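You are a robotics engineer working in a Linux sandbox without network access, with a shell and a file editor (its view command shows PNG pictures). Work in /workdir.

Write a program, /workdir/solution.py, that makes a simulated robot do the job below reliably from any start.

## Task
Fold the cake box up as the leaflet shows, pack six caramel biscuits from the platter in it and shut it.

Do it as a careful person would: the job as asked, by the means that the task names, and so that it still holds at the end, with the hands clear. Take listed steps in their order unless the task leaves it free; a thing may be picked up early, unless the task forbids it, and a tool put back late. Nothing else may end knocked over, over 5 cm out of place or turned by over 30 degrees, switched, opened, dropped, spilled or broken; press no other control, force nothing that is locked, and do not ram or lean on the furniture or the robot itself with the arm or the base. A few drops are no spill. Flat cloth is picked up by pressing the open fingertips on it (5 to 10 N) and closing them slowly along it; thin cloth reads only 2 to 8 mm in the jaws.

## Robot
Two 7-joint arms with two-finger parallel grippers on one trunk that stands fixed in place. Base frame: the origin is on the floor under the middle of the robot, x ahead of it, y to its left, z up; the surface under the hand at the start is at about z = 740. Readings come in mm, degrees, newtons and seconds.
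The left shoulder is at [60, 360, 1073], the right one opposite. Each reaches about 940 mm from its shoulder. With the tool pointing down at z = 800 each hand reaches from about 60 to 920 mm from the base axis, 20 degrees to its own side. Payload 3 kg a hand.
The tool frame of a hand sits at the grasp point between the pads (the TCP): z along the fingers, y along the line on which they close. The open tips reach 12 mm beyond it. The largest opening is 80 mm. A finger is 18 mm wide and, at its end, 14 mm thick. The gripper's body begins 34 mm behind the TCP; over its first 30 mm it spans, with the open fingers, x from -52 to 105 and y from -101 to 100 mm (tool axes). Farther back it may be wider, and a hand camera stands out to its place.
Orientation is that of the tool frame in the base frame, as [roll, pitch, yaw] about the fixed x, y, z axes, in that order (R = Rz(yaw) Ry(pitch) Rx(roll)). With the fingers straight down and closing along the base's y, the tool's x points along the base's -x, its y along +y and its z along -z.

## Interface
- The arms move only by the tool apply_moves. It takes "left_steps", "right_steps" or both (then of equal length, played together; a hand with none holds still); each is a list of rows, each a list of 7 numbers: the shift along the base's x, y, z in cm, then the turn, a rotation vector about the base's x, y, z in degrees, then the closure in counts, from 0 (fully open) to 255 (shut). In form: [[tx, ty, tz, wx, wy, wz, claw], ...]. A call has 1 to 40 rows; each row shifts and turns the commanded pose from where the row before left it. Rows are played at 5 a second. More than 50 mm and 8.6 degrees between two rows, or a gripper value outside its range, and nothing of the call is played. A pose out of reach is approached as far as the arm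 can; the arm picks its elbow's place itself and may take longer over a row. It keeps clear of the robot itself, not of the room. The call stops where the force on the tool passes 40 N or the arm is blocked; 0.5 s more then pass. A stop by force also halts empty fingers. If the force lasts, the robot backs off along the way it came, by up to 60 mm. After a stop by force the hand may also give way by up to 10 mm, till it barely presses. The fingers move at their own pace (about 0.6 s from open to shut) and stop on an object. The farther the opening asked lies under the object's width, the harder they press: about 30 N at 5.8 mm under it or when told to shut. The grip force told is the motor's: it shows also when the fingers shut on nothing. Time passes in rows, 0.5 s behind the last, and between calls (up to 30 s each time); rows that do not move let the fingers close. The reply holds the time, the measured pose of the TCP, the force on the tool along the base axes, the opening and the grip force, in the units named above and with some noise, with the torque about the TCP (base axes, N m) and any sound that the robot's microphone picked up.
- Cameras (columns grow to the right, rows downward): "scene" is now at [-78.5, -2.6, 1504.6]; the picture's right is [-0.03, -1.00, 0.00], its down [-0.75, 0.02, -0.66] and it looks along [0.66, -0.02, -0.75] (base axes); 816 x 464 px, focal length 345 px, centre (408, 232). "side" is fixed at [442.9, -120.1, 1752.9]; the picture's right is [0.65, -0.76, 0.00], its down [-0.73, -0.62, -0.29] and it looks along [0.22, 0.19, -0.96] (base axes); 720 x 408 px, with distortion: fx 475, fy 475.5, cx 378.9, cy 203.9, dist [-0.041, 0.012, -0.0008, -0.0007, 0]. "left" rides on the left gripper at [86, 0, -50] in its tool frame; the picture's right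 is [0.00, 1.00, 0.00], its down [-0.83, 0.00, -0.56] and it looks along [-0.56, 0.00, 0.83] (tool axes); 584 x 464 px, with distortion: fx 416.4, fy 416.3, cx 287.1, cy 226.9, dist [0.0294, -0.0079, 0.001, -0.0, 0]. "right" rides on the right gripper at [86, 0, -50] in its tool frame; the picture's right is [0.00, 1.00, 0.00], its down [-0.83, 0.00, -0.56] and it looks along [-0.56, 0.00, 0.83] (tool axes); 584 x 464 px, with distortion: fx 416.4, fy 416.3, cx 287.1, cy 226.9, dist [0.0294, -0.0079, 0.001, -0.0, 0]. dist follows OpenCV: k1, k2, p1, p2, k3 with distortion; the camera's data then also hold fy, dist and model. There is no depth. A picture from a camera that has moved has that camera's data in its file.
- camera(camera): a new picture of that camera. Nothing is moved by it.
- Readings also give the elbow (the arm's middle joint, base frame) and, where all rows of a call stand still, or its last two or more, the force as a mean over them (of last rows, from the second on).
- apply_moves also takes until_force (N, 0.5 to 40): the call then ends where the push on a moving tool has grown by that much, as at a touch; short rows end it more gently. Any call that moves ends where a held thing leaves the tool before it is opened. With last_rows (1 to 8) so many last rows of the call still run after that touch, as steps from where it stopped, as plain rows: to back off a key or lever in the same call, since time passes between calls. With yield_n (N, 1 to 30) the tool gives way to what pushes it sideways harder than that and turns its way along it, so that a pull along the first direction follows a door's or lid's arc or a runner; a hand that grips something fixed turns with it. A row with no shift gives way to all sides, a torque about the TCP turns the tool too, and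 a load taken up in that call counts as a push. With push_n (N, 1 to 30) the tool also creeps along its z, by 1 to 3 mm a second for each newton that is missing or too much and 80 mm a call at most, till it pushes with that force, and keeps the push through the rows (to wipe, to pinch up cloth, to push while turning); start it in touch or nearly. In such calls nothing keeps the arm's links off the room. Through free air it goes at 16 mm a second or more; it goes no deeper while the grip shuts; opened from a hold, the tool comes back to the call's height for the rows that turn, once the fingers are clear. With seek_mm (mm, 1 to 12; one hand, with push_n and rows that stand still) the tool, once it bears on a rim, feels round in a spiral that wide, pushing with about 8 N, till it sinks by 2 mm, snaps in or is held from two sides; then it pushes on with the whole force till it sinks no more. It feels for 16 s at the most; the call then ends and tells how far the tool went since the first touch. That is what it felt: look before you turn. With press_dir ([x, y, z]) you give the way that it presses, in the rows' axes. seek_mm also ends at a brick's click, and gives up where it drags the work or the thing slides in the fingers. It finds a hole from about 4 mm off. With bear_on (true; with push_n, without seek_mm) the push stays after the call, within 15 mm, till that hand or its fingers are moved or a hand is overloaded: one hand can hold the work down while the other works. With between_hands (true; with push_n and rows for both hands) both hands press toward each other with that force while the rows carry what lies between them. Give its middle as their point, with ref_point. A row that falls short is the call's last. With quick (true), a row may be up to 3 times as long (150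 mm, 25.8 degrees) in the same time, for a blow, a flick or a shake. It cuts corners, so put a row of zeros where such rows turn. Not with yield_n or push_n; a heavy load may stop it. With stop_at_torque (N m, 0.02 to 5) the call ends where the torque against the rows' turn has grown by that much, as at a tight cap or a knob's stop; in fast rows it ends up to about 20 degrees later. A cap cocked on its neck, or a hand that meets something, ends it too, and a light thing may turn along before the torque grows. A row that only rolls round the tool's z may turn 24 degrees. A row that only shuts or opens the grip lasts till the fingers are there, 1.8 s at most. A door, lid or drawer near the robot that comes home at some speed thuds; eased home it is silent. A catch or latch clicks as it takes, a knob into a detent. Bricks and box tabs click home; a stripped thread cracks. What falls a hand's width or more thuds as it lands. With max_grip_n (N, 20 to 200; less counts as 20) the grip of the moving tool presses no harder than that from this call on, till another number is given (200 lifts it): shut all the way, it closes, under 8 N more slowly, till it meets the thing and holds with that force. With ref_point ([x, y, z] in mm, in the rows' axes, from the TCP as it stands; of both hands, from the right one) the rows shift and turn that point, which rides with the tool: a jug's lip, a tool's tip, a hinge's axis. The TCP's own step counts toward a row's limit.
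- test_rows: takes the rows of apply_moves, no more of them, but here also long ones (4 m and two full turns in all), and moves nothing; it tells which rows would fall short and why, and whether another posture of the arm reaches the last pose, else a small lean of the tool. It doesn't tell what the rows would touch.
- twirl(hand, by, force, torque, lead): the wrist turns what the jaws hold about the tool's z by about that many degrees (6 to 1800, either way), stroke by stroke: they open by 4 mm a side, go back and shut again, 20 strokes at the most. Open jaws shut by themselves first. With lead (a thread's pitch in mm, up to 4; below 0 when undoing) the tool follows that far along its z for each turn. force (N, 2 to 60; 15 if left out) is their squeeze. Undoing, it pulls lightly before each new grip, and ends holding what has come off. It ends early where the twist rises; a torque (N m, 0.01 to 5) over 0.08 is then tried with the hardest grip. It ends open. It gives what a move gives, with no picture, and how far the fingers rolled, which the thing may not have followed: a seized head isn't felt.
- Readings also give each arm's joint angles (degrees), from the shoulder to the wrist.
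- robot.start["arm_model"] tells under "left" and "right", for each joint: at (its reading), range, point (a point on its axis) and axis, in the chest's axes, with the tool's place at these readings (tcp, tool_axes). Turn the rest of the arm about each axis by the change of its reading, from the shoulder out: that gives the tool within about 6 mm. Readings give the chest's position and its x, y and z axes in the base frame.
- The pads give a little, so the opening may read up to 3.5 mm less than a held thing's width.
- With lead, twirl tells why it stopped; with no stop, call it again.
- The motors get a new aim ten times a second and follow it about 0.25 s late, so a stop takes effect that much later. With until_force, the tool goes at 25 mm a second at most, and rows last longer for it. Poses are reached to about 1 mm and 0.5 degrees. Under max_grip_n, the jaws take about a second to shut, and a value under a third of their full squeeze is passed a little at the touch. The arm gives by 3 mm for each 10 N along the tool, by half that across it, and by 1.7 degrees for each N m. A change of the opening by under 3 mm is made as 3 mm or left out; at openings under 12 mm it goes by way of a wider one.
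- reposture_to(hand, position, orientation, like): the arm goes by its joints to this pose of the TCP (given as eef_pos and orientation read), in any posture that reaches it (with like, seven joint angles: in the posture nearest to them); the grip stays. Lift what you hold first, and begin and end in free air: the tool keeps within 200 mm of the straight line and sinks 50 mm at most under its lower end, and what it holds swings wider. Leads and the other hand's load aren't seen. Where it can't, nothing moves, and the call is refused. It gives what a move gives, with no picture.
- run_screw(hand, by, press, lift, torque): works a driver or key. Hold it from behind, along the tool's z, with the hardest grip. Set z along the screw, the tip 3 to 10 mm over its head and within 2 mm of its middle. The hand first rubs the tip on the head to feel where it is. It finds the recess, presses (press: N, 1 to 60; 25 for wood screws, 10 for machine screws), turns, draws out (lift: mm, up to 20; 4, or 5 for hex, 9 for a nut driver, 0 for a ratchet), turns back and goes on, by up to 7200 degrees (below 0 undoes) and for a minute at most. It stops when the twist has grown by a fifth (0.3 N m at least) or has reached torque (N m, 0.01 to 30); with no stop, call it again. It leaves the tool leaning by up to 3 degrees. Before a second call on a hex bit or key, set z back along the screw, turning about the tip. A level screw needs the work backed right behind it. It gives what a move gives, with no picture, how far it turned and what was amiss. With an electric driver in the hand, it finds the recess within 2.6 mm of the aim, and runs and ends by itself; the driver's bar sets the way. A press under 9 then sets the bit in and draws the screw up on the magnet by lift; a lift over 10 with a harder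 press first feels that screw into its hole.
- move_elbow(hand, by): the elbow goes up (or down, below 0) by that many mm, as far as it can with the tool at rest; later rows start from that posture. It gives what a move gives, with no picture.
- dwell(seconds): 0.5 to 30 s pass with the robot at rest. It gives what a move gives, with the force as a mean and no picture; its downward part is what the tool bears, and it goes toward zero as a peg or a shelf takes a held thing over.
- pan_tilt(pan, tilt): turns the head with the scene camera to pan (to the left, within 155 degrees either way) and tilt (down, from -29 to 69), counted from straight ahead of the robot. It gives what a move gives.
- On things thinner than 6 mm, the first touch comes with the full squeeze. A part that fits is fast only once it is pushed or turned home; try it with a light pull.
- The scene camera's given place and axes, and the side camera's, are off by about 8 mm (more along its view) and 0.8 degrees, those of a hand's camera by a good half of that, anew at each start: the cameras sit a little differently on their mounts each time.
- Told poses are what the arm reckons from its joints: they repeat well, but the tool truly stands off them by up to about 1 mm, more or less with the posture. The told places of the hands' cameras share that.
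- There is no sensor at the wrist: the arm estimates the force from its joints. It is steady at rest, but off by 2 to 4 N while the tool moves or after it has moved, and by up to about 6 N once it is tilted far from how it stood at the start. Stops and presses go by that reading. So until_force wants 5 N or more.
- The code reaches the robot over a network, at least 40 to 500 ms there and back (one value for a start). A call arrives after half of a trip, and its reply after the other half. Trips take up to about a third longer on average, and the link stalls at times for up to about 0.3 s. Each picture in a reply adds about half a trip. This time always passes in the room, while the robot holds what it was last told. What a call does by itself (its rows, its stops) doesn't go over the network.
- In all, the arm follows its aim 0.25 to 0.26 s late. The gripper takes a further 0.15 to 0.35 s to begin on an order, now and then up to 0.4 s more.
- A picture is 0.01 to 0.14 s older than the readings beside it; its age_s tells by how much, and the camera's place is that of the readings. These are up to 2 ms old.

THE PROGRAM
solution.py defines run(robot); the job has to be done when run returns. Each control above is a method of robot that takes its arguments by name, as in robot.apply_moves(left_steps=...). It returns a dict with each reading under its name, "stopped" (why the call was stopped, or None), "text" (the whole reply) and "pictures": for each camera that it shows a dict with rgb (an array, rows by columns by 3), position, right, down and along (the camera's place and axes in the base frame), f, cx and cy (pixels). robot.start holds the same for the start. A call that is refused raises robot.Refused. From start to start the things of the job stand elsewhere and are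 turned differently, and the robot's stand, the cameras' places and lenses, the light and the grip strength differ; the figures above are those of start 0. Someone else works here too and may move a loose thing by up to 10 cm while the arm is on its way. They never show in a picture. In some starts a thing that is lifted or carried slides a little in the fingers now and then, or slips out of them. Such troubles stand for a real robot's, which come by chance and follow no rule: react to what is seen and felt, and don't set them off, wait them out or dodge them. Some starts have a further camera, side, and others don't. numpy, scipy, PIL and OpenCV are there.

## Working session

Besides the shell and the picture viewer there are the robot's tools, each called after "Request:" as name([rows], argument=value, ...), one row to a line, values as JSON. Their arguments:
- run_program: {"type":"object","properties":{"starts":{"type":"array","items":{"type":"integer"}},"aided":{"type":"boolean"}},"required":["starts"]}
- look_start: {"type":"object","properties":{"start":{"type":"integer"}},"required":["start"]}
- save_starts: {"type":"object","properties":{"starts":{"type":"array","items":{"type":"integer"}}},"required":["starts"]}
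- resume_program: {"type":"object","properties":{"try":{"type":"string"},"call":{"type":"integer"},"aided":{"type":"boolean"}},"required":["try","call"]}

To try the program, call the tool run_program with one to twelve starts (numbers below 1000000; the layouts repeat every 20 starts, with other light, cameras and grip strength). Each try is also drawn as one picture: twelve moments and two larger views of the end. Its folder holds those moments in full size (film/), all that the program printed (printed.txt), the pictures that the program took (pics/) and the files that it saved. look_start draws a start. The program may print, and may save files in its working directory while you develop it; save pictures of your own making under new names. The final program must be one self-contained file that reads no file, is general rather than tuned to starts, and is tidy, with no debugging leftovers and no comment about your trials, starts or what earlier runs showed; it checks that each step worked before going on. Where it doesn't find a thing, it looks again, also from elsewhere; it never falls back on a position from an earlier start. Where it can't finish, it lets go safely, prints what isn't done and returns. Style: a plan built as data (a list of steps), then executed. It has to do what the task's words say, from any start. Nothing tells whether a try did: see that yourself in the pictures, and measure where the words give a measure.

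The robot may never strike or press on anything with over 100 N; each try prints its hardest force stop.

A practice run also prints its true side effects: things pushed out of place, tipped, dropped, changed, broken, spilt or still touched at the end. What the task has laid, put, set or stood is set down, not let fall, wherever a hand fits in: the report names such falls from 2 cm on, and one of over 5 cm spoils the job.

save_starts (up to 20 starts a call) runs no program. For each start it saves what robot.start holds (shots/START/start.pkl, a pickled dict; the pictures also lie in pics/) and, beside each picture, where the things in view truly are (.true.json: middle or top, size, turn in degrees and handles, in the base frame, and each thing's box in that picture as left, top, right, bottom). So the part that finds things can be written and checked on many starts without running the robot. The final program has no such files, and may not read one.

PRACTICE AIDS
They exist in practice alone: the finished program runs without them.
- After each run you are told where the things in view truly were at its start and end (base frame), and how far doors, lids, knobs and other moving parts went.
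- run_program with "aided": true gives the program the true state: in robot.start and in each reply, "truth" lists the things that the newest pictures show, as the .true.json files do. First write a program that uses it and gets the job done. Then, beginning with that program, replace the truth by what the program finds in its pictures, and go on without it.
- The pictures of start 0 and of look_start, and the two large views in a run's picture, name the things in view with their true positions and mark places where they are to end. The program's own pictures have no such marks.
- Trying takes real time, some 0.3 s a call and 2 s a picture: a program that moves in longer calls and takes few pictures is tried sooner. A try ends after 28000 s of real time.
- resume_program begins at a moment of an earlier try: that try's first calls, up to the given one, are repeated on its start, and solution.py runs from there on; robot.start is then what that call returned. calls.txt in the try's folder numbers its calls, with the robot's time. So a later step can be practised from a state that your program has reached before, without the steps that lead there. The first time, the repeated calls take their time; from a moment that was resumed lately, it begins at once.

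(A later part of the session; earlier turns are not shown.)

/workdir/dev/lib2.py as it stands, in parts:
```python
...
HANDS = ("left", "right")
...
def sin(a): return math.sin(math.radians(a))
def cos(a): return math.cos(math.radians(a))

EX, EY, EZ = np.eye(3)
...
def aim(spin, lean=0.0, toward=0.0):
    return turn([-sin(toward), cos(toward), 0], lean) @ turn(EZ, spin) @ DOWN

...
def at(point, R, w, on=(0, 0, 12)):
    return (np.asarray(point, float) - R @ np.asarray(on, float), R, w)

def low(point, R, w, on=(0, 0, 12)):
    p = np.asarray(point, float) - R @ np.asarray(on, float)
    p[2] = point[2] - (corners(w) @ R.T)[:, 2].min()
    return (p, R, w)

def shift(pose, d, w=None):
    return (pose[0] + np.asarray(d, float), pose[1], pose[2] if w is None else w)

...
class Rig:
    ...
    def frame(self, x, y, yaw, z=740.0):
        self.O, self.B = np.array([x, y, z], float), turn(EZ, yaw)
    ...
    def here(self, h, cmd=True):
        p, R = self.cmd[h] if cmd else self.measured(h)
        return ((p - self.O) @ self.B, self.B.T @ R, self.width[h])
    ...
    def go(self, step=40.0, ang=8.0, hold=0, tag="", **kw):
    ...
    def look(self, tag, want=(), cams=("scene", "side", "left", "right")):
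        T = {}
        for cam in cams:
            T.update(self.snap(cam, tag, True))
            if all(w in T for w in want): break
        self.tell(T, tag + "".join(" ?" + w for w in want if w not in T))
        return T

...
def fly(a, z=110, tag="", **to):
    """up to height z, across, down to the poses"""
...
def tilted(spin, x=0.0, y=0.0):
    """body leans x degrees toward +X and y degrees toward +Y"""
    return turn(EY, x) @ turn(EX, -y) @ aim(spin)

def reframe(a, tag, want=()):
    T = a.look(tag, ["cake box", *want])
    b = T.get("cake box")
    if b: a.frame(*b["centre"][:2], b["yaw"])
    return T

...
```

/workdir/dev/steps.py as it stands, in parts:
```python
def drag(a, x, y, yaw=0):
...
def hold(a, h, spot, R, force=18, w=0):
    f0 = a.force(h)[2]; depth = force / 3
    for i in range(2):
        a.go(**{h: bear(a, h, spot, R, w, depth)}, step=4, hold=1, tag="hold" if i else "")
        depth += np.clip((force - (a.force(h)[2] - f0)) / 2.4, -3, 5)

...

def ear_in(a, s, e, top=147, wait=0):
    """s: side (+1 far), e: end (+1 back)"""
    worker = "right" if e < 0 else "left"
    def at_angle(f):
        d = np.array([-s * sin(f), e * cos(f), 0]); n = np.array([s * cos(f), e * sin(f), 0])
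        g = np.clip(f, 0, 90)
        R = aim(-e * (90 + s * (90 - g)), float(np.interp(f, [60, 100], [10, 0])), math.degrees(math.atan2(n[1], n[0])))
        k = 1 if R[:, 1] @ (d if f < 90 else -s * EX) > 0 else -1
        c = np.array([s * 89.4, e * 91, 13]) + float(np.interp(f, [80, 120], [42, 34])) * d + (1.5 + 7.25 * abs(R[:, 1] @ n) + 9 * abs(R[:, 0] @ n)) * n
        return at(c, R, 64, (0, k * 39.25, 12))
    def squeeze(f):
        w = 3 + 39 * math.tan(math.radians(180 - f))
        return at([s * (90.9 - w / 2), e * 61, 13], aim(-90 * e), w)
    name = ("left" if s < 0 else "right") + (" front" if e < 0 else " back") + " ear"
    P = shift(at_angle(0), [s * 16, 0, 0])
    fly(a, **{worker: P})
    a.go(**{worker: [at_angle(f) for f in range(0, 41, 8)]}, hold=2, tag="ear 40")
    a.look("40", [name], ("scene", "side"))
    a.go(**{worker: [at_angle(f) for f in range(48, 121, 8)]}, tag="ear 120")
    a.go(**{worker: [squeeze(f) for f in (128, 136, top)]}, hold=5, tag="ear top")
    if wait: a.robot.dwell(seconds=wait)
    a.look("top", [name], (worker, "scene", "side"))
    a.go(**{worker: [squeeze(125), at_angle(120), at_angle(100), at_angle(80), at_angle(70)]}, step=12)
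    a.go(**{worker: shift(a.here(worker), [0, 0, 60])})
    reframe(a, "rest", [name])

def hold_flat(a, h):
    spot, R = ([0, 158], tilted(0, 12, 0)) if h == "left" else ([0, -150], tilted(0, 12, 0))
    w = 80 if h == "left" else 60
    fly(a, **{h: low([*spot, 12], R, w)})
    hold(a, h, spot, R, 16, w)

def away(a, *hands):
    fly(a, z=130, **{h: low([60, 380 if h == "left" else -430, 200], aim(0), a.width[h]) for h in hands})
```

View /workdir/runs/020_start0/film.png

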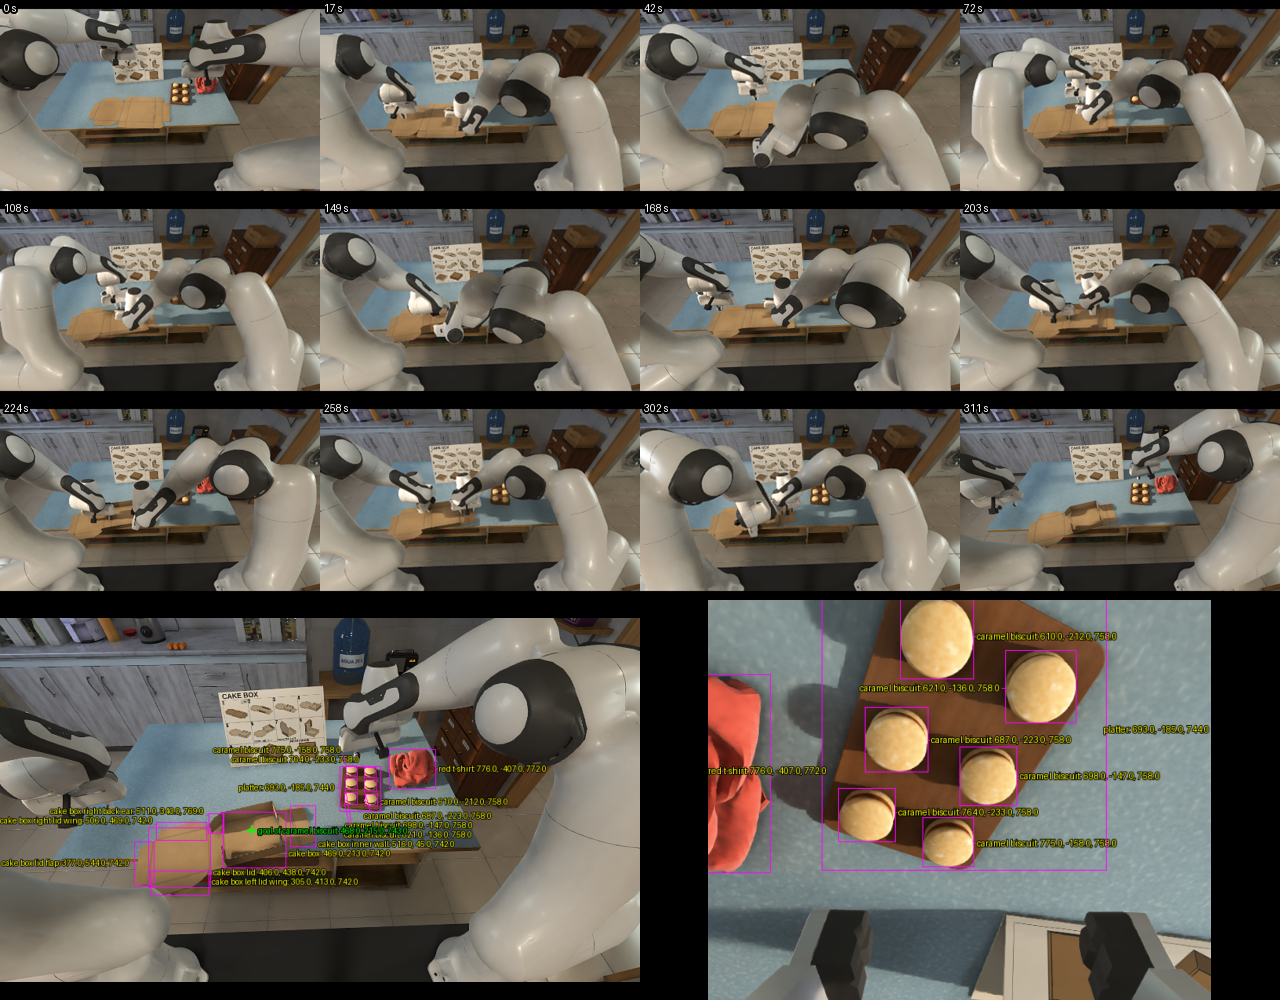

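```bash
cd /workdir; ls v start0/pics; dev/L 200 | tail -60
```

```text
start0/pics:
000_left.json
000_left.png
000_right.json
000_right.png
000_scene.json
000_scene.png
000_side.json
000_side.png

v:
blank.png
hand.png
hand2.png
leaf.png
o_base.png
o_lid.png
orthos.png
scenes_a.png
scenes_b.png
scenes_c.png
sheet.png
    drag |  | box ([468.0, 221.0, 741.0], 8.0, 0)
[165] touch: L(-2,260,6) e(-0.5,-0.3,3.3)/0.4 F(-3,-0,16) w0 R(-1,-120,6) e(-0.1,0.3,2.6)/0.0 F(-0,1,3) w0 
[166] drag: L(37,256,6) e(-0.7,0.2,3.3)/0.1 F(-6,2,15) w0 R(-22,-120,6) e(0.8,-0.7,0.0)/0.1 F(3,-0,4) w0 
    drag |  | box ([467.0, 220.0, 741.0], 1.0, 0)
[173] hold: L(-1,158,5) e(0.0,-0.1,4.4)/0.1 F(-3,-1,13) w80 
[181] ear 40: R(96,-100,14) e(-0.0,-0.4,1.2)/0.2 F(1,-2,1) w64 
    40 | f.front ear 41; f.side 85 | box ([467.0, 220.0, 743.0], 1.0, 1)
[185] ear 120: R(93,-85,13) e(0.1,-0.2,0.1)/0.1 F(1,-2,1) w64 
[187] ear top: R(77,-61,14) e(-0.1,0.1,0.6)/0.1 F(-1,0,1) w28 
    top | f.front ear 153; f.side 81 | box ([462.0, 219.0, 742.0], 0.0, 0)
    rest | f.front ear 86; f.side 83 | box ([483.0, 216.0, 742.0], 6.0, 0)
[214] ear 40: R(-96,-100,14) e(-0.3,0.1,0.9)/0.2 F(-0,-1,-1) w64 
    40 | n.front ear 40; n.side 83 | box ([483.0, 216.0, 744.0], 6.0, 2)
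[218] ear 120: R(-92,-85,14) e(0.5,0.2,0.7)/0.2 F(1,-2,-0) w64 
[220] ear top: R(-82,-61,14) e(0.4,0.3,0.5)/0.2 F(1,-1,-1) w18 
    top | n.front ear 171; n.side 80 | box ([490.0, 219.0, 742.0], 9.0, 1)
    rest | n.front ear 92; n.side 77 | box ([489.0, 219.0, 742.0], 8.0, 0)
    front ears ?right front ear ?left front ear |  | box ([489.0, 219.0, 742.0], 8.0, 0)
[234] hold: R(0,-149,5) e(2.2,2.0,7.6)/0.4 F(-4,-2,17) w61 
[243] ear 40: L(94,99,13) e(-1.7,-0.3,0.4)/0.4 F(2,1,1) w64 
    40 | n.front ear 92; f.back ear 42; f.front ear 86; f.side 84 | box ([489.0, 219.0, 741.0], 9.0, 0)
[247] ear 120: L(91,85,14) e(-1.9,-0.4,1.0)/0.2 F(0,2,2) w64 
[249] ear top: L(75,61,14) e(-2.1,-0.5,0.8)/0.1 F(1,1,1) w28 
    top | n.front ear 92; f.back ear 60; f.front ear 86; f.side 84 | box ([486.0, 218.0, 741.0], 10.0, 0)
    rest | n.front ear 92; f.back ear 45; f.front ear 86; f.side 80 | box ([485.0, 218.0, 741.0], 10.0, 0)
[269] ear 40: L(-97,100,13) e(-1.2,0.5,0.3)/0.3 F(1,-0,1) w64 
    40 | n.back ear 40; n.front ear 92; n.side 82; f.front ear 86 | box ([485.0, 218.0, 741.0], 10.0, 0)
[272] ear 120: L(-94,85,13) e(-1.4,0.3,0.1)/0.2 F(2,2,1) w64 
[276] ear top: L(-78,61,13) e(-1.1,0.3,-0.1)/0.2 F(3,-0,3) w28 
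    top | n.back ear 152; n.front ear 92; n.side 82; f.front ear 86 | box ([489.0, 218.0, 741.0], 9.0, 0)
    rest | n.back ear 86; n.front ear 92; n.side 83; f.front ear 86 | box ([469.0, 214.0, 741.0], 16.0, 0)
    back ears ?left back ear | f.back ear 45 | box ([469.0, 213.0, 742.0], 16.0, 0)
```

View /workdir/v/leaf.png

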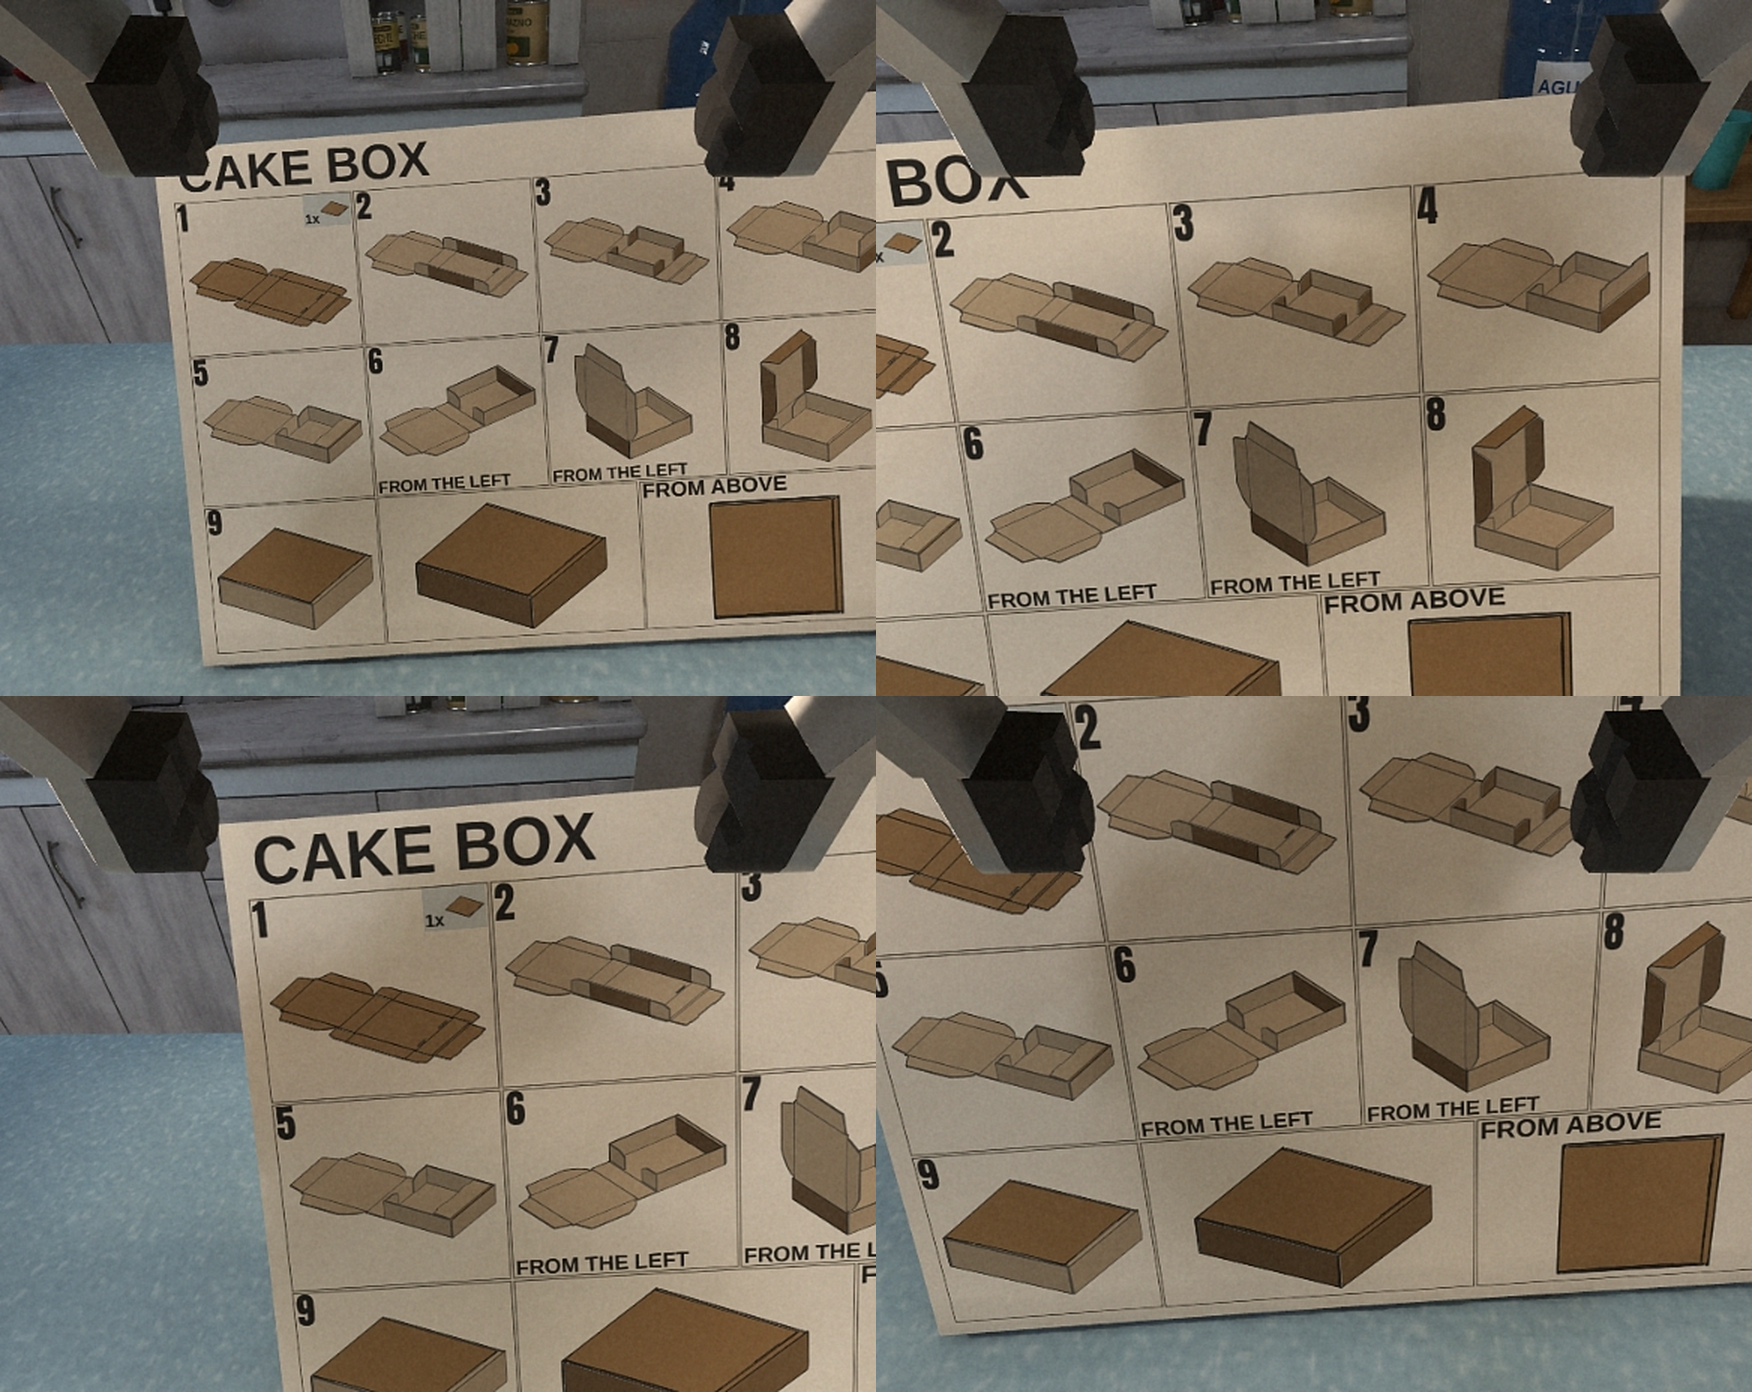

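View /workdir/v/blank.png

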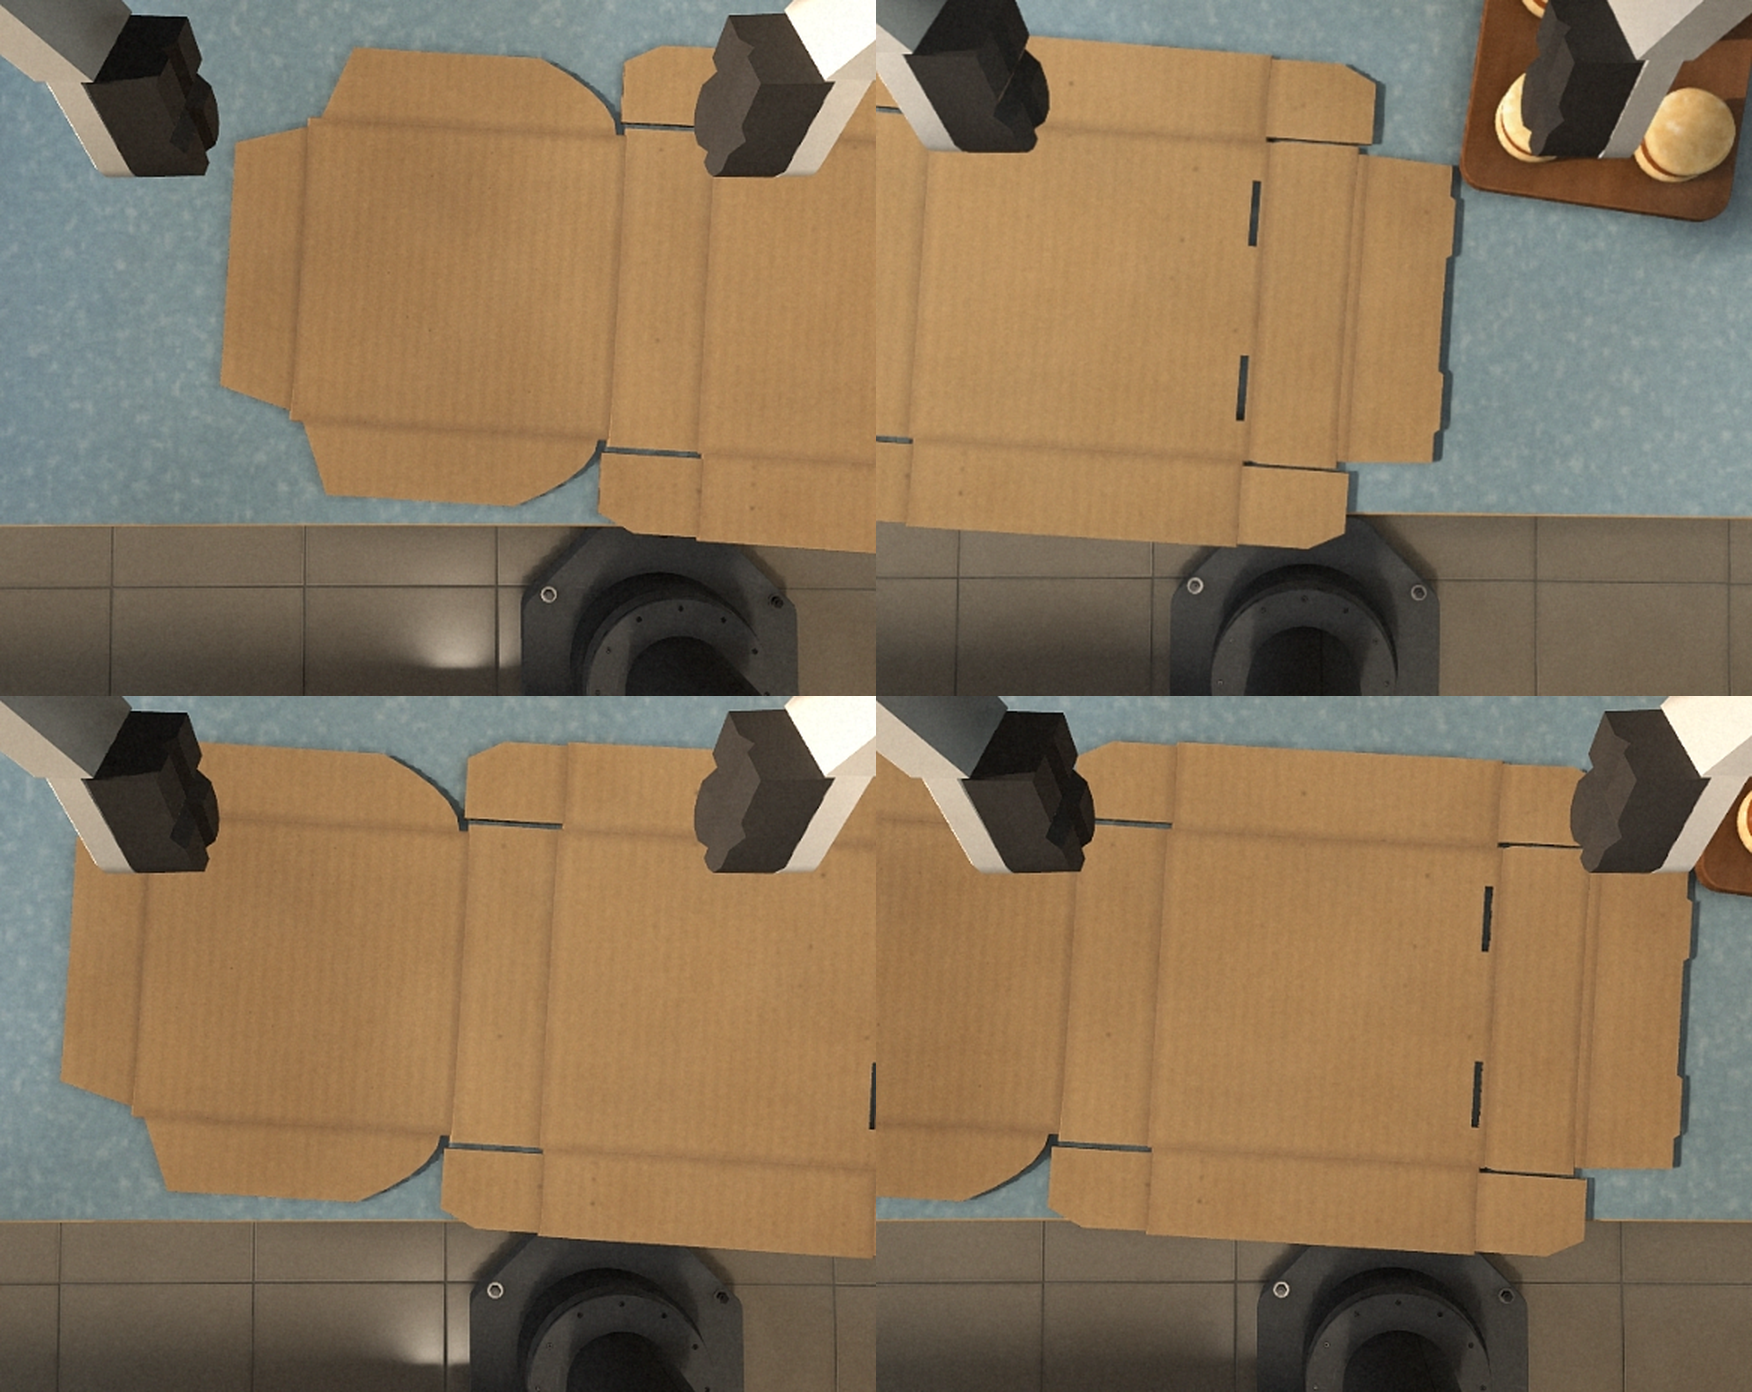

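```bash
cd /workdir; python3 - <<'E'
import re
s=open('dev/steps.py').read()
i=s.index('def ear_in'); j=s.index('def hold_flat')
s=s[:i]+'''def ear_in(a, s, e, top=150, wait=8):
    """s: side (+1 far), e: end (+1 back)"""
    worker = "right" if e < 0 else "left"
    def at_angle(f):
        d = np.array([-s * sin(f), e * cos(f), 0]); n = np.array([s * cos(f), e * sin(f), 0])
        g = np.clip(f, 0, 90)
        R = aim(-e * (90 + s * (90 - g)), float(np.interp(f, [60, 100], [10, 0])), math.degrees(math.atan2(n[1], n[0])))
        k = 1 if R[:, 1] @ (d if f < 90 else -s * EX) > 0 else -1
        j = -1 if R[:, 0] @ (n if f < 90 else e * EY) > 0 else 1
        return at(np.array([s * 91, e * 91, 13]) + 34 * d + 1.5 * n, R, 64, (9 * j, k * 32, 12))
    name = ("left" if s < 0 else "right") + (" front" if e < 0 else " back") + " ear"
    fly(a, **{worker: shift(at_angle(0), [s * 16, 0, 0])})
    a.go(**{worker: [at_angle(f) for f in np.linspace(0, top, 21)]}, hold=2, tag="ear top")
    if wait: a.robot.dwell(seconds=wait)
    a.look("top", [name], (worker, "scene", "side"))
    a.go(**{worker: [at_angle(f) for f in np.linspace(top, 100, 7)] + [shift(at_angle(100), [0, 0, 60])]})
    reframe(a, "rest", [name])

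'''+s[j:]+'''

def hold_base(a, spot=(38, 45), force=20):
    R = tilted(-180, 0, -12); k = 1 if R[1, 1] < 0 else -1
    p = np.array([*spot, 0]) - R @ np.array([0, k * 47, 0])
    fly(a, left=low([p[0], p[1], 12], R, 80))
    hold(a, "left", p[:2], R, force, 80)

def front_hook(a, top=70):
    R = tilted(180, -45, 0)
    def hook(f, r=82):
        return at([-85 + 8, -94.6 - r * cos(f), r * sin(f) - 8], R, 0, (-9, 0, 12))
    fly(a, right=shift(hook(-4), [-30, 0, 0]))
    a.go(right=hook(-4), step=8, tag="under")
    a.go(right=[hook(f) for f in np.linspace(-4, top, 13)], hold=5, tag="hook top")
    a.look("top", ["front wall"])
    a.go(right=[hook(f) for f in np.linspace(top, 24, 7)] + [shift(hook(24), [-30, 0, 0])])
    a.go(right=shift(a.here("right"), [0, 0, 80]))
    reframe(a, "rest", ["front wall"])

def front_roll(a, X=-38, w=36):
    def rise(f):
        R = tilted(0, 0, -25)
        d = np.array([0, -cos(f), sin(f)]); n = np.array([0, -sin(f), -cos(f)])
        tip = np.array([X, -94.6, 1.5]) + 104 * d + 1.5 * n
        return at(tip + 12 * (R[:, 2] if f < 65 else -d), R, w, (0, w / 2 + 14.5, 12))
    def over(f):
        R = tilted(0, 0, -float(np.interp(f, [20, 90], [25, 0])))
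        d = np.array([0, sin(f), cos(f)]); n = np.array([0, -cos(f), sin(f)])
        p = np.array([X, -94.6, 50.3]) + 43 * d + 1.5 * n + n * max(0, 14.5 * (R[:, 1] @ n))
        return at(p, R, w, (0, w / 2 + 14.5, 12))
    R = tilted(0)
    fly(a, z=130, right=shift(rise(26), [0, -15, 0]))
    a.go(right=[rise(f) for f in np.linspace(26, 90, 10)], hold=2, tag="wall up")
    a.look("up", ["front wall", "wall top", "inner wall"])
    a.go(right=[over(f) for f in np.linspace(0, 90, 13)], hold=2, tag="over")
    a.look("over", ["front wall", "wall top", "inner wall"])
    a.go(right=[at([X, -83.5, 30], R, w), at([X, -85, 15], R, w)], step=5, hold=2, tag="down")
    a.look("down", ["front wall", "wall top", "inner wall"])
    a.go(left=shift(a.here("left"), [0, 0, 8]))
    for ww, y in ((28, -85), (20, -87), (13, -90), (7, -91)):
        a.go(right=at([X, y, 15], R, ww), hold=3, tag=f"pinch {ww}")
        print(a.last["right_gripper_force"])
        a.look("pinch", ["front wall", "wall top", "inner wall"])
    a.go(right=at([X, -91, 15], R, 30), hold=4)
    a.go(right=at([X, -91, 110], R, 30), left=shift(a.here("left"), [0, 0, 100]))
    reframe(a, "rest", ["front wall", "wall top", "inner wall"])
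'''
open('dev/steps.py','w').write(s)
E
cat dev/lib2.py dev/steps.py > solution.py; cat >> solution.py <<'E'

def run(robot):
    a = Rig(robot)
    a.frame(468, 221, 8)
    drag(a, 464, 220)
    hold_flat(a, "left")
    ear_in(a, 1, -1)
    ear_in(a, -1, -1)
    away(a, *HANDS)
    reframe(a, "front ears", ["right front ear", "left front ear"])
    hold_flat(a, "right")
    ear_in(a, 1, 1)
    ear_in(a, -1, 1)
    away(a, *HANDS)
    reframe(a, "back ears", ["right back ear", "left back ear"])
    hold_base(a)
    front_hook(a)
    front_roll(a)
    away(a, *HANDS)
    reframe(a, "end", ["front wall", "wall top", "inner wall"])
E
python3 -c "
import sys; sys.path.insert(0,'.')
from solution import *
print=__builtins__.print
print(tilted(180,-45,0)); print(tilted(-180,0,-12))"
```

```text
[[ 0.7 -0.   0.7]
 [-0.  -1.   0. ]
 [ 0.7 -0.  -0.7]]
[[ 1.   0.   0. ]
 [ 0.  -1.   0.2]
 [ 0.  -0.2 -1. ]]
```

```bash
cd /workdir; sed -i 's/R, 0, (-9, 0, 12))$/R, 0, (9, -14.5, 12))/' dev/steps.py solution.py; grep -n "9, -14.5" solution.py
```

```text
318:        return at([-85 + 8, -94.6 - r * cos(f), r * sin(f) - 8], R, 0, (9, -14.5, 12))
```

Request:
resume_program(try="019_start0", call=62, aided=true)

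```text
start 0: the program ran to its end; ended at 333 s after 83 calls; force stops 0; side effects: none; picture: runs/021_start0/film.png
truly, at the start (base frame, mm): cake box middle [527.0, 110.0, 741.0], turned -3.0 degrees; caramel biscuit middle [764.0, -233.0, 758.0], turned 82.0 degrees; cake box inside top [527.0, 112.0, 743.0], turned -3.0 degrees; caramel biscuit middle [775.0, -158.0, 758.0], turned 122.0 degrees; caramel biscuit middle [687.0, -223.0, 758.0], turned 162.0 degrees; caramel biscuit middle [698.0, -147.0, 758.0], turned -158.0 degrees; caramel biscuit middle [610.0, -212.0, 758.0], turned -118.0 degrees; caramel biscuit middle [621.0, -136.0, 758.0], turned -78.0 degrees; cake box right back ear middle [648.0, 222.0, 741.0], turned to 0.0 degrees (shut 90.0, open 0.0); cake box right side middle [641.0, 103.0, 741.0], turned to 0.0 degrees (shut 90.0, open 0.0); cake box right lid wing middle [645.0, 340.0, 741.0], turned to 0.0 degrees (shut 90.0, open 0.0); cake box back wall middle [534.0, 229.0, 741.0], turned to -0.0 degrees (shut 90.0, open 0.0); cake box lid middle [541.0, 343.0, 741.0], turned to 0.0 degrees (shut 90.0, open 0.0); cake box inner wall middle [516.0, -64.0, 741.0], turned to 0.0 degrees (shut 90.0, open 0.0); cake box leaflet middle [947.0, 155.0, 873.0], turned -84.0 degrees; cake box wall top middle [518.0, -37.0, 741.0], turned to -0.0 degrees (shut 90.0, open 0.0)
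truly, at the end (base frame, mm): cake box middle [466.0, 301.0, 741.0], turned -2.0 degrees; caramel biscuit middle [764.0, -233.0, 758.0], turned 82.0 degrees; cake box inside top [466.0, 303.0, 743.0], turned -2.0 degrees; caramel biscuit middle [775.0, -158.0, 758.0], turned 122.0 degrees; caramel biscuit middle [687.0, -223.0, 758.0], turned 162.0 degrees; caramel biscuit middle [698.0, -147.0, 758.0], turned -158.0 degrees; caramel biscuit middle [610.0, -212.0, 758.0], turned -118.0 degrees; caramel biscuit middle [621.0, -136.0, 758.0], turned -78.0 degrees; cake box lid flap middle [477.0, 643.0, 742.0], turned to 0.3 degrees (shut 90.0, open 0.0); cake box right lid wing middle [577.0, 534.0, 743.0], turned to 1.1 degrees (shut 90.0, open 0.0); cake box lid middle [473.0, 534.0, 742.0], turned to -1.3 degrees (shut 90.0, open 0.0); platter middle [693.0, -185.0, 744.0], turned 82.0 degrees; cake box left lid wing middle [369.0, 541.0, 742.0], turned to 0.1 degrees (shut 90.0, open 0.0); cake box inner wall middle [460.0, 138.0, 784.0], turned to 1.2 degrees (shut 90.0, open 0.0); cake box right back ear middle [538.0, 392.0, 773.0], turned to 85.8 degrees (shut 90.0, open 0.0); cake box back wall middle [469.0, 420.0, 742.0], turned to 1.2 degrees (shut 90.0, open 0.0)
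truly, parts that move: cake box right back ear turns from 90 (shut) to 0 (open) degrees: 0 at the start, -0.9 to 145.4 on the way, 85.8 at the end; cake box right side turns from 90 (shut) to 0 (open) degrees: 0 at the start, 0 to 82.1 on the way, 74.1 at the end; cake box right lid wing turns from 90 (shut) to 0 (open) degrees: 0 at the start, 0 to 1.3 on the way, 1.1 at the end; cake box back wall turns from 90 (shut) to 0 (open) degrees: -0 at the start, -0 to 1.4 on the way, 1.2 at the end; cake box lid turns from 90 (shut) to 0 (open) degrees: 0 at the start, -1.7 to 0 on the way, -1.3 at the end; cake box inner wall turns from 90 (shut) to 0 (open) degrees: 0 at the start, -0.1 to 4.8 on the way, 1.2 at the end; cake box wall top turns from 90 (shut) to 0 (open) degrees: -0 at the start, -0 to 6.3 on the way, 1.2 at the end; cake box lid flap turns from 90 (shut) to 0 (open) degrees: 0.2 at the start, 0.2 to 0.3 on the way, 0.3 at the end
```

```bash
cd /workdir; dev/L 220
```

```text
    drag |  | box ([468.0, 221.0, 741.0], 8.0, 0)
[165] touch: L(-1,260,6) e(-0.3,-0.1,3.5)/0.4 F(-2,0,11) w0 R(-0,-121,7) e(0.5,-0.4,2.8)/0.4 F(2,-1,3) w0 
[167] drag: L(36,256,6) e(-0.1,-0.2,3.4)/0.3 F(-5,2,11) w0 R(-24,-121,6) e(-0.1,-0.4,-0.3)/0.6 F(2,-3,4) w0 
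    drag |  | box ([463.0, 220.0, 742.0], 1.0, 0)
[174] hold: L(-1,158,5) e(0.2,0.4,3.8)/0.3 F(-4,-1,16) w80 
[186] ear top: R(104,-73,12) e(-0.4,-1.3,-0.8)/0.6 F(0,-1,0) w64 
    top | f.front ear 147; f.side 76 | box ([463.0, 220.0, 743.0], 1.0, 1)
    rest | f.front ear 87; f.side 75 | box ([463.0, 220.0, 743.0], 1.0, 1)
[206] ear top: R(-105,-73,12) e(-0.2,-1.5,-0.6)/0.5 F(1,-2,-1) w64 
    top | n.front ear 150; n.side 77 | box ([464.0, 220.0, 742.0], 1.0, 0)
    rest | n.front ear 89; n.side 76 | box ([464.0, 220.0, 743.0], 1.0, 1)
    front ears ?right front ear ?left front ear |  | box ([463.0, 220.0, 742.0], 1.0, 0)
[228] hold: R(-0,-150,5) e(1.0,1.2,5.8)/0.0 F(-3,-4,16) w61 
[240] ear top: L(104,72,14) e(-0.6,1.1,1.2)/0.6 F(-1,1,0) w65 
    top | n.front ear 89; f.back ear 145; f.front ear 87; f.side 75 | box ([464.0, 220.0, 741.0], 1.0, 0)
    rest | n.front ear 89; f.back ear 86; f.front ear 87; f.side 74 | box ([464.0, 220.0, 741.0], 1.0, 0)
[261] ear top: L(-105,73,14) e(-0.1,1.4,1.3)/0.4 F(2,1,1) w65 
    top | n.back ear 147; n.front ear 89; n.side 76; f.front ear 87 | box ([464.0, 220.0, 741.0], 1.0, 0)
    rest | n.back ear 87; n.front ear 89; n.side 75; f.front ear 87 | box ([464.0, 220.0, 741.0], 1.0, 0)
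    back ears ?left back ear | f.back ear 86 | box ([464.0, 220.0, 741.0], 1.0, 0)
[286] hold: L(36,91,11) e(1.3,0.0,7.7)/1.5 F(1,1,18) w79 
[295] under: R(-82,-191,-21) e(1.3,-0.4,-0.5)/0.7 F(-1,0,-1) w0 
[299] hook top: R(-82,-139,62) e(0.8,-1.5,-0.5)/0.7 F(-0,-2,-1) w0 
    top | front wall 65; inner wall 5; n.back ear 87; n.front ear 89; f.back ear 86; f.side 74; wall top 6 | box ([464.0, 220.0, 741.0], 1.0, 0)
    rest ?front wall | n.back ear 87; n.front ear 89; f.back ear 86; f.side 74 | box ([464.0, 220.0, 741.0], 1.0, 0)
[313] wall up CLEAR 11 w5/body@9: R(-37,-170,67) e(0.6,-44.7,-13.0)/0.2 F(1,-1,-1) w35 ['right hand out of reach, approached as far as the arm can: row 7 (row 7: the arm would meet the other arm; short by 12.0 mm and 0.0
    up | front wall 57; inner wall 4; n.back ear 87; n.front ear 89; f.back ear 86; f.side 74; wall top 4 | box ([464.0, 220.0, 741.0], 1.0, 0)
[314] over CLEAR -37 w5/body@8: R(-38,-170,67) e(0.4,-91.3,13.8)/24.9 F(1,-1,-1) w35 ['right hand out of reach, approached as far as the arm can: row 1 (row 1: the arm would meet the other arm; short by 23.0 mm and 0.0 d
    over | front wall 57; inner wall 4; n.back ear 87; n.front ear 89; f.back ear 86; f.side 74; wall top 4 | box ([464.0, 220.0, 741.0], 1.0, 0)
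[315] down CLEAR -17 w5/w7@0: R(-38,-170,67) e(0.4,-90.4,50.6)/24.9 F(1,-1,-1) w35 ['right hand out of reach, approached as far as the arm can: row 1 (row 1: the arm would meet the other arm; short by 5.0 mm and 1.0 degr
    down | front wall 57; inner wall 4; n.back ear 87; n.front ear 89; f.back ear 86; f.side 74; wall top 4 | box ([464.0, 220.0, 741.0], 1.0, 0)
[317] pinch 28 CLEAR -17 w5/w6@0: R(-37,-167,66) e(0.9,-86.9,49.5)/24.2 F(0,-1,-1) w35 ['right hand out of reach, approached as far as the arm can: row 1 (row 1: the arm would meet the other arm; short by 23.0 mm and 5.0
0.0
    pinch | front wall 57; inner wall 4; n.back ear 87; n.front ear 89; f.back ear 86; f.side 74; wall top 4 | box ([462.0, 221.0, 741.0], 1.0, 0)
[318] pinch 20 CLEAR -15 w5/w6@0: R(-38,-168,65) e(0.4,-85.7,48.8)/24.1 F(-0,-1,-1) w26 ['right hand out of reach, approached as far as the arm can: row 1 (row 1: the arm would meet the other arm; short by 25.0 mm and 6.
0.0
    pinch | front wall 55; inner wall 4; n.back ear 87; n.front ear 89; f.back ear 86; f.side 74; wall top 4 | box ([462.0, 221.0, 742.0], 1.0, 0)
[320] pinch 13 CLEAR -12 w5/w6@0: R(-38,-168,65) e(0.4,-82.8,48.7)/24.1 F(0,-1,-1) w18 ['right hand out of reach, approached as far as the arm can: row 1 (row 1: the arm would meet the other arm; short by 24.0 mm and 6.0
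0.1
    pinch | front wall 52; inner wall 4; n.back ear 87; n.front ear 89; f.back ear 86; f.side 74; wall top 4 | box ([462.0, 221.0, 741.0], 1.0, 0)
[321] pinch 7 CLEAR -11 w5/w6@0: R(-38,-167,65) e(0.3,-81.2,48.8)/24.1 F(0,-1,-1) w12 ['right hand out of reach, approached as far as the arm can: row 1 (row 1: the arm would meet the other arm; short by 24.0 mm and 6.0 
0.0
    pinch | front wall 51; inner wall 4; n.back ear 87; n.front ear 89; f.back ear 86; f.side 74; wall top 4 | box ([462.0, 221.0, 741.0], 1.0, 0)
[322]  CLEAR -11 w5/w6@0: R(-38,-167,65) e(0.3,-81.2,48.8)/24.1 F(-0,-1,-1) w12 ['right hand out of reach, approached as far as the arm can: row 1 (row 1: the arm would meet the other arm; short by 24.0 mm and 6.0 degree
[326]  CLEAR -17 w5/w6@0: L(34,90,113) e(-0.2,-1.1,1.1)/0.4 F(2,0,1) w80 R(-37,-92,111) e(0.9,-1.0,0.5)/0.4 F(-1,-0,0) w29 
    rest | front wall 31; n.back ear 87; n.front ear 88; f.back ear 86; f.front ear 87; f.side 74 | box ([466.0, 301.0, 741.0], -2.0, 0)
    end ?front wall ?wall top | f.back ear 86 | box ([466.0, 301.0, 741.0], -2.0, 0)
```

```bash
cd /workdir; awk '$2>262 && $2<290' runs/021*/calls.txt; python3 - <<'E'
s=open('dev/steps.py').read()
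s+='''

def grip_side(a, h, s, Y=50, lean=12, grip=0, z=16, press=2):
    sy = 1 if h == "left" else -1
    R = tilted(-90 * sy, 0, lean * sy)
    P = at([s * 89.4, Y, z], R, 44)
    fly(a, **{h: P})
    a.go(**{h: shift(P, [0, 0, 0], grip)}, hold=4, tag="grip side")
    if press: a.go(**{h: shift(P, [0, 0, -press], grip)}, tag="press")

def let_go(a, h, w=30, up=90):
    a.go(**{h: shift(a.here(h), [0, 0, 0], w)}, hold=3)
    a.go(**{h: shift(a.here(h), [0, 0, up], w)})
'''
s=s.replace('''    a.go(left=shift(a.here("left"), [0, 0, 8]))
''','').replace('''    a.go(right=at([X, -91, 110], R, 30), left=shift(a.here("left"), [0, 0, 100]))
''','''    a.go(right=at([X, -91, 110], R, 30))
''').replace("def front_roll(a, X=-38","def front_roll(a, X=-10")
open('dev/steps.py','w').write(s)
E
cat dev/lib2.py dev/steps.py > solution.py; cat >> solution.py <<'E'

def run(robot):
    a = Rig(robot)
    a.frame(464, 220, 1)
    grip_side(a, "left", -1, press=0)
    reframe(a, "near gripped", ["left side"])
    let_go(a, "left")
    grip_side(a, "left", 1)
    reframe(a, "far gripped", ["left side", "right side"])
    front_hook(a)
    front_roll(a)
    let_go(a, "left")
    away(a, *HANDS)
    reframe(a, "end", ["front wall", "wall top", "inner wall"])
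E
```

```text
100 269.2 s dwell
101 269.4 s camera
102 271.9 s apply_moves
103 272.0 s camera
104 276.0 s apply_moves
105 276.1 s camera
106 276.2 s camera
107 276.4 s camera
108 276.6 s camera
109 282.8 s apply_moves
110 284.4 s apply_moves
111 285.7 s apply_moves
```

Request:
resume_program(try="021_start0", call=108, aided=true)

```text
start 0: the program ran to its end; ended at 344 s after 42 calls; force stops 0; side effects: none; picture: runs/022_start0/film.png
truly, at the start (base frame, mm): cake box middle [527.0, 110.0, 741.0], turned -3.0 degrees; caramel biscuit middle [764.0, -233.0, 758.0], turned 82.0 degrees; cake box inside top [527.0, 112.0, 743.0], turned -3.0 degrees; caramel biscuit middle [775.0, -158.0, 758.0], turned 122.0 degrees; caramel biscuit middle [687.0, -223.0, 758.0], turned 162.0 degrees; caramel biscuit middle [698.0, -147.0, 758.0], turned -158.0 degrees; caramel biscuit middle [610.0, -212.0, 758.0], turned -118.0 degrees; caramel biscuit middle [621.0, -136.0, 758.0], turned -78.0 degrees; cake box right back ear middle [648.0, 222.0, 741.0], turned to 0.0 degrees (shut 90.0, open 0.0); cake box right side middle [641.0, 103.0, 741.0], turned to 0.0 degrees (shut 90.0, open 0.0); cake box right lid wing middle [645.0, 340.0, 741.0], turned to 0.0 degrees (shut 90.0, open 0.0); cake box back wall middle [534.0, 229.0, 741.0], turned to -0.0 degrees (shut 90.0, open 0.0); cake box lid middle [541.0, 343.0, 741.0], turned to 0.0 degrees (shut 90.0, open 0.0); cake box inner wall middle [516.0, -64.0, 741.0], turned to 0.0 degrees (shut 90.0, open 0.0); cake box leaflet middle [947.0, 155.0, 873.0], turned -84.0 degrees; cake box wall top middle [518.0, -37.0, 741.0], turned to -0.0 degrees (shut 90.0, open 0.0)
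truly, at the end (base frame, mm): cake box middle [464.0, 225.0, 741.0], turned 1.0 degrees; caramel biscuit middle [764.0, -233.0, 758.0], turned 82.0 degrees; cake box inside top [464.0, 226.0, 743.0], turned 1.0 degrees; caramel biscuit middle [775.0, -158.0, 758.0], turned 122.0 degrees; caramel biscuit middle [687.0, -223.0, 758.0], turned 162.0 degrees; caramel biscuit middle [698.0, -147.0, 758.0], turned -158.0 degrees; caramel biscuit middle [610.0, -212.0, 758.0], turned -118.0 degrees; caramel biscuit middle [621.0, -136.0, 758.0], turned -78.0 degrees; cake box lid flap middle [456.0, 567.0, 742.0], turned to 0.3 degrees (shut 90.0, open 0.0); cake box right lid wing middle [563.0, 464.0, 742.0], turned to 1.1 degrees (shut 90.0, open 0.0); platter middle [693.0, -185.0, 744.0], turned 82.0 degrees; cake box lid middle [459.0, 458.0, 742.0], turned to -1.7 degrees (shut 90.0, open 0.0); cake box left lid wing middle [354.0, 459.0, 742.0], turned to 0.1 degrees (shut 90.0, open 0.0); cake box back wall middle [461.0, 344.0, 742.0], turned to 1.4 degrees (shut 90.0, open 0.0); cake box right back ear middle [527.0, 320.0, 769.0], turned to 85.8 degrees (shut 90.0, open 0.0); red t-shirt middle [776.0, -407.0, 772.0], its own corners (two of the hem, then the upper outer ends) [[758.0, -416.0, 761.0], [779.0, -422.0, 741.0], [795.0, -347.0, 741.0], [800.0, -512.0, 747.0]], the middle of its top edge [838.0, -411.0, 741.0], 19% lying open
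truly, parts that move: cake box right back ear turns from 90 (shut) to 0 (open) degrees: 0 at the start, -0.9 to 145.4 on the way, 85.8 at the end; cake box right side turns from 90 (shut) to 0 (open) degrees: 0 at the start, 0 to 90.3 on the way, 85.2 at the end; cake box right lid wing turns from 90 (shut) to 0 (open) degrees: 0 at the start, 0 to 1.3 on the way, 1.1 at the end; cake box back wall turns from 90 (shut) to 0 (open) degrees: -0 at the start, -0 to 1.7 on the way, 1.4 at the end; cake box lid turns from 90 (shut) to 0 (open) degrees: 0 at the start, -1.7 to 0 on the way, -1.7 at the end; cake box inner wall turns from 90 (shut) to 0 (open) degrees: 0 at the start, -0.1 to 59.6 on the way, 36.4 at the end; cake box wall top turns from 90 (shut) to 0 (open) degrees: -0 at the start, -0 to 92.5 on the way, 52.3 at the end; cake box lid flap turns from 90 (shut) to 0 (open) degrees: 0.2 at the start, 0.2 to 0.3 on the way, 0.3 at the end
```

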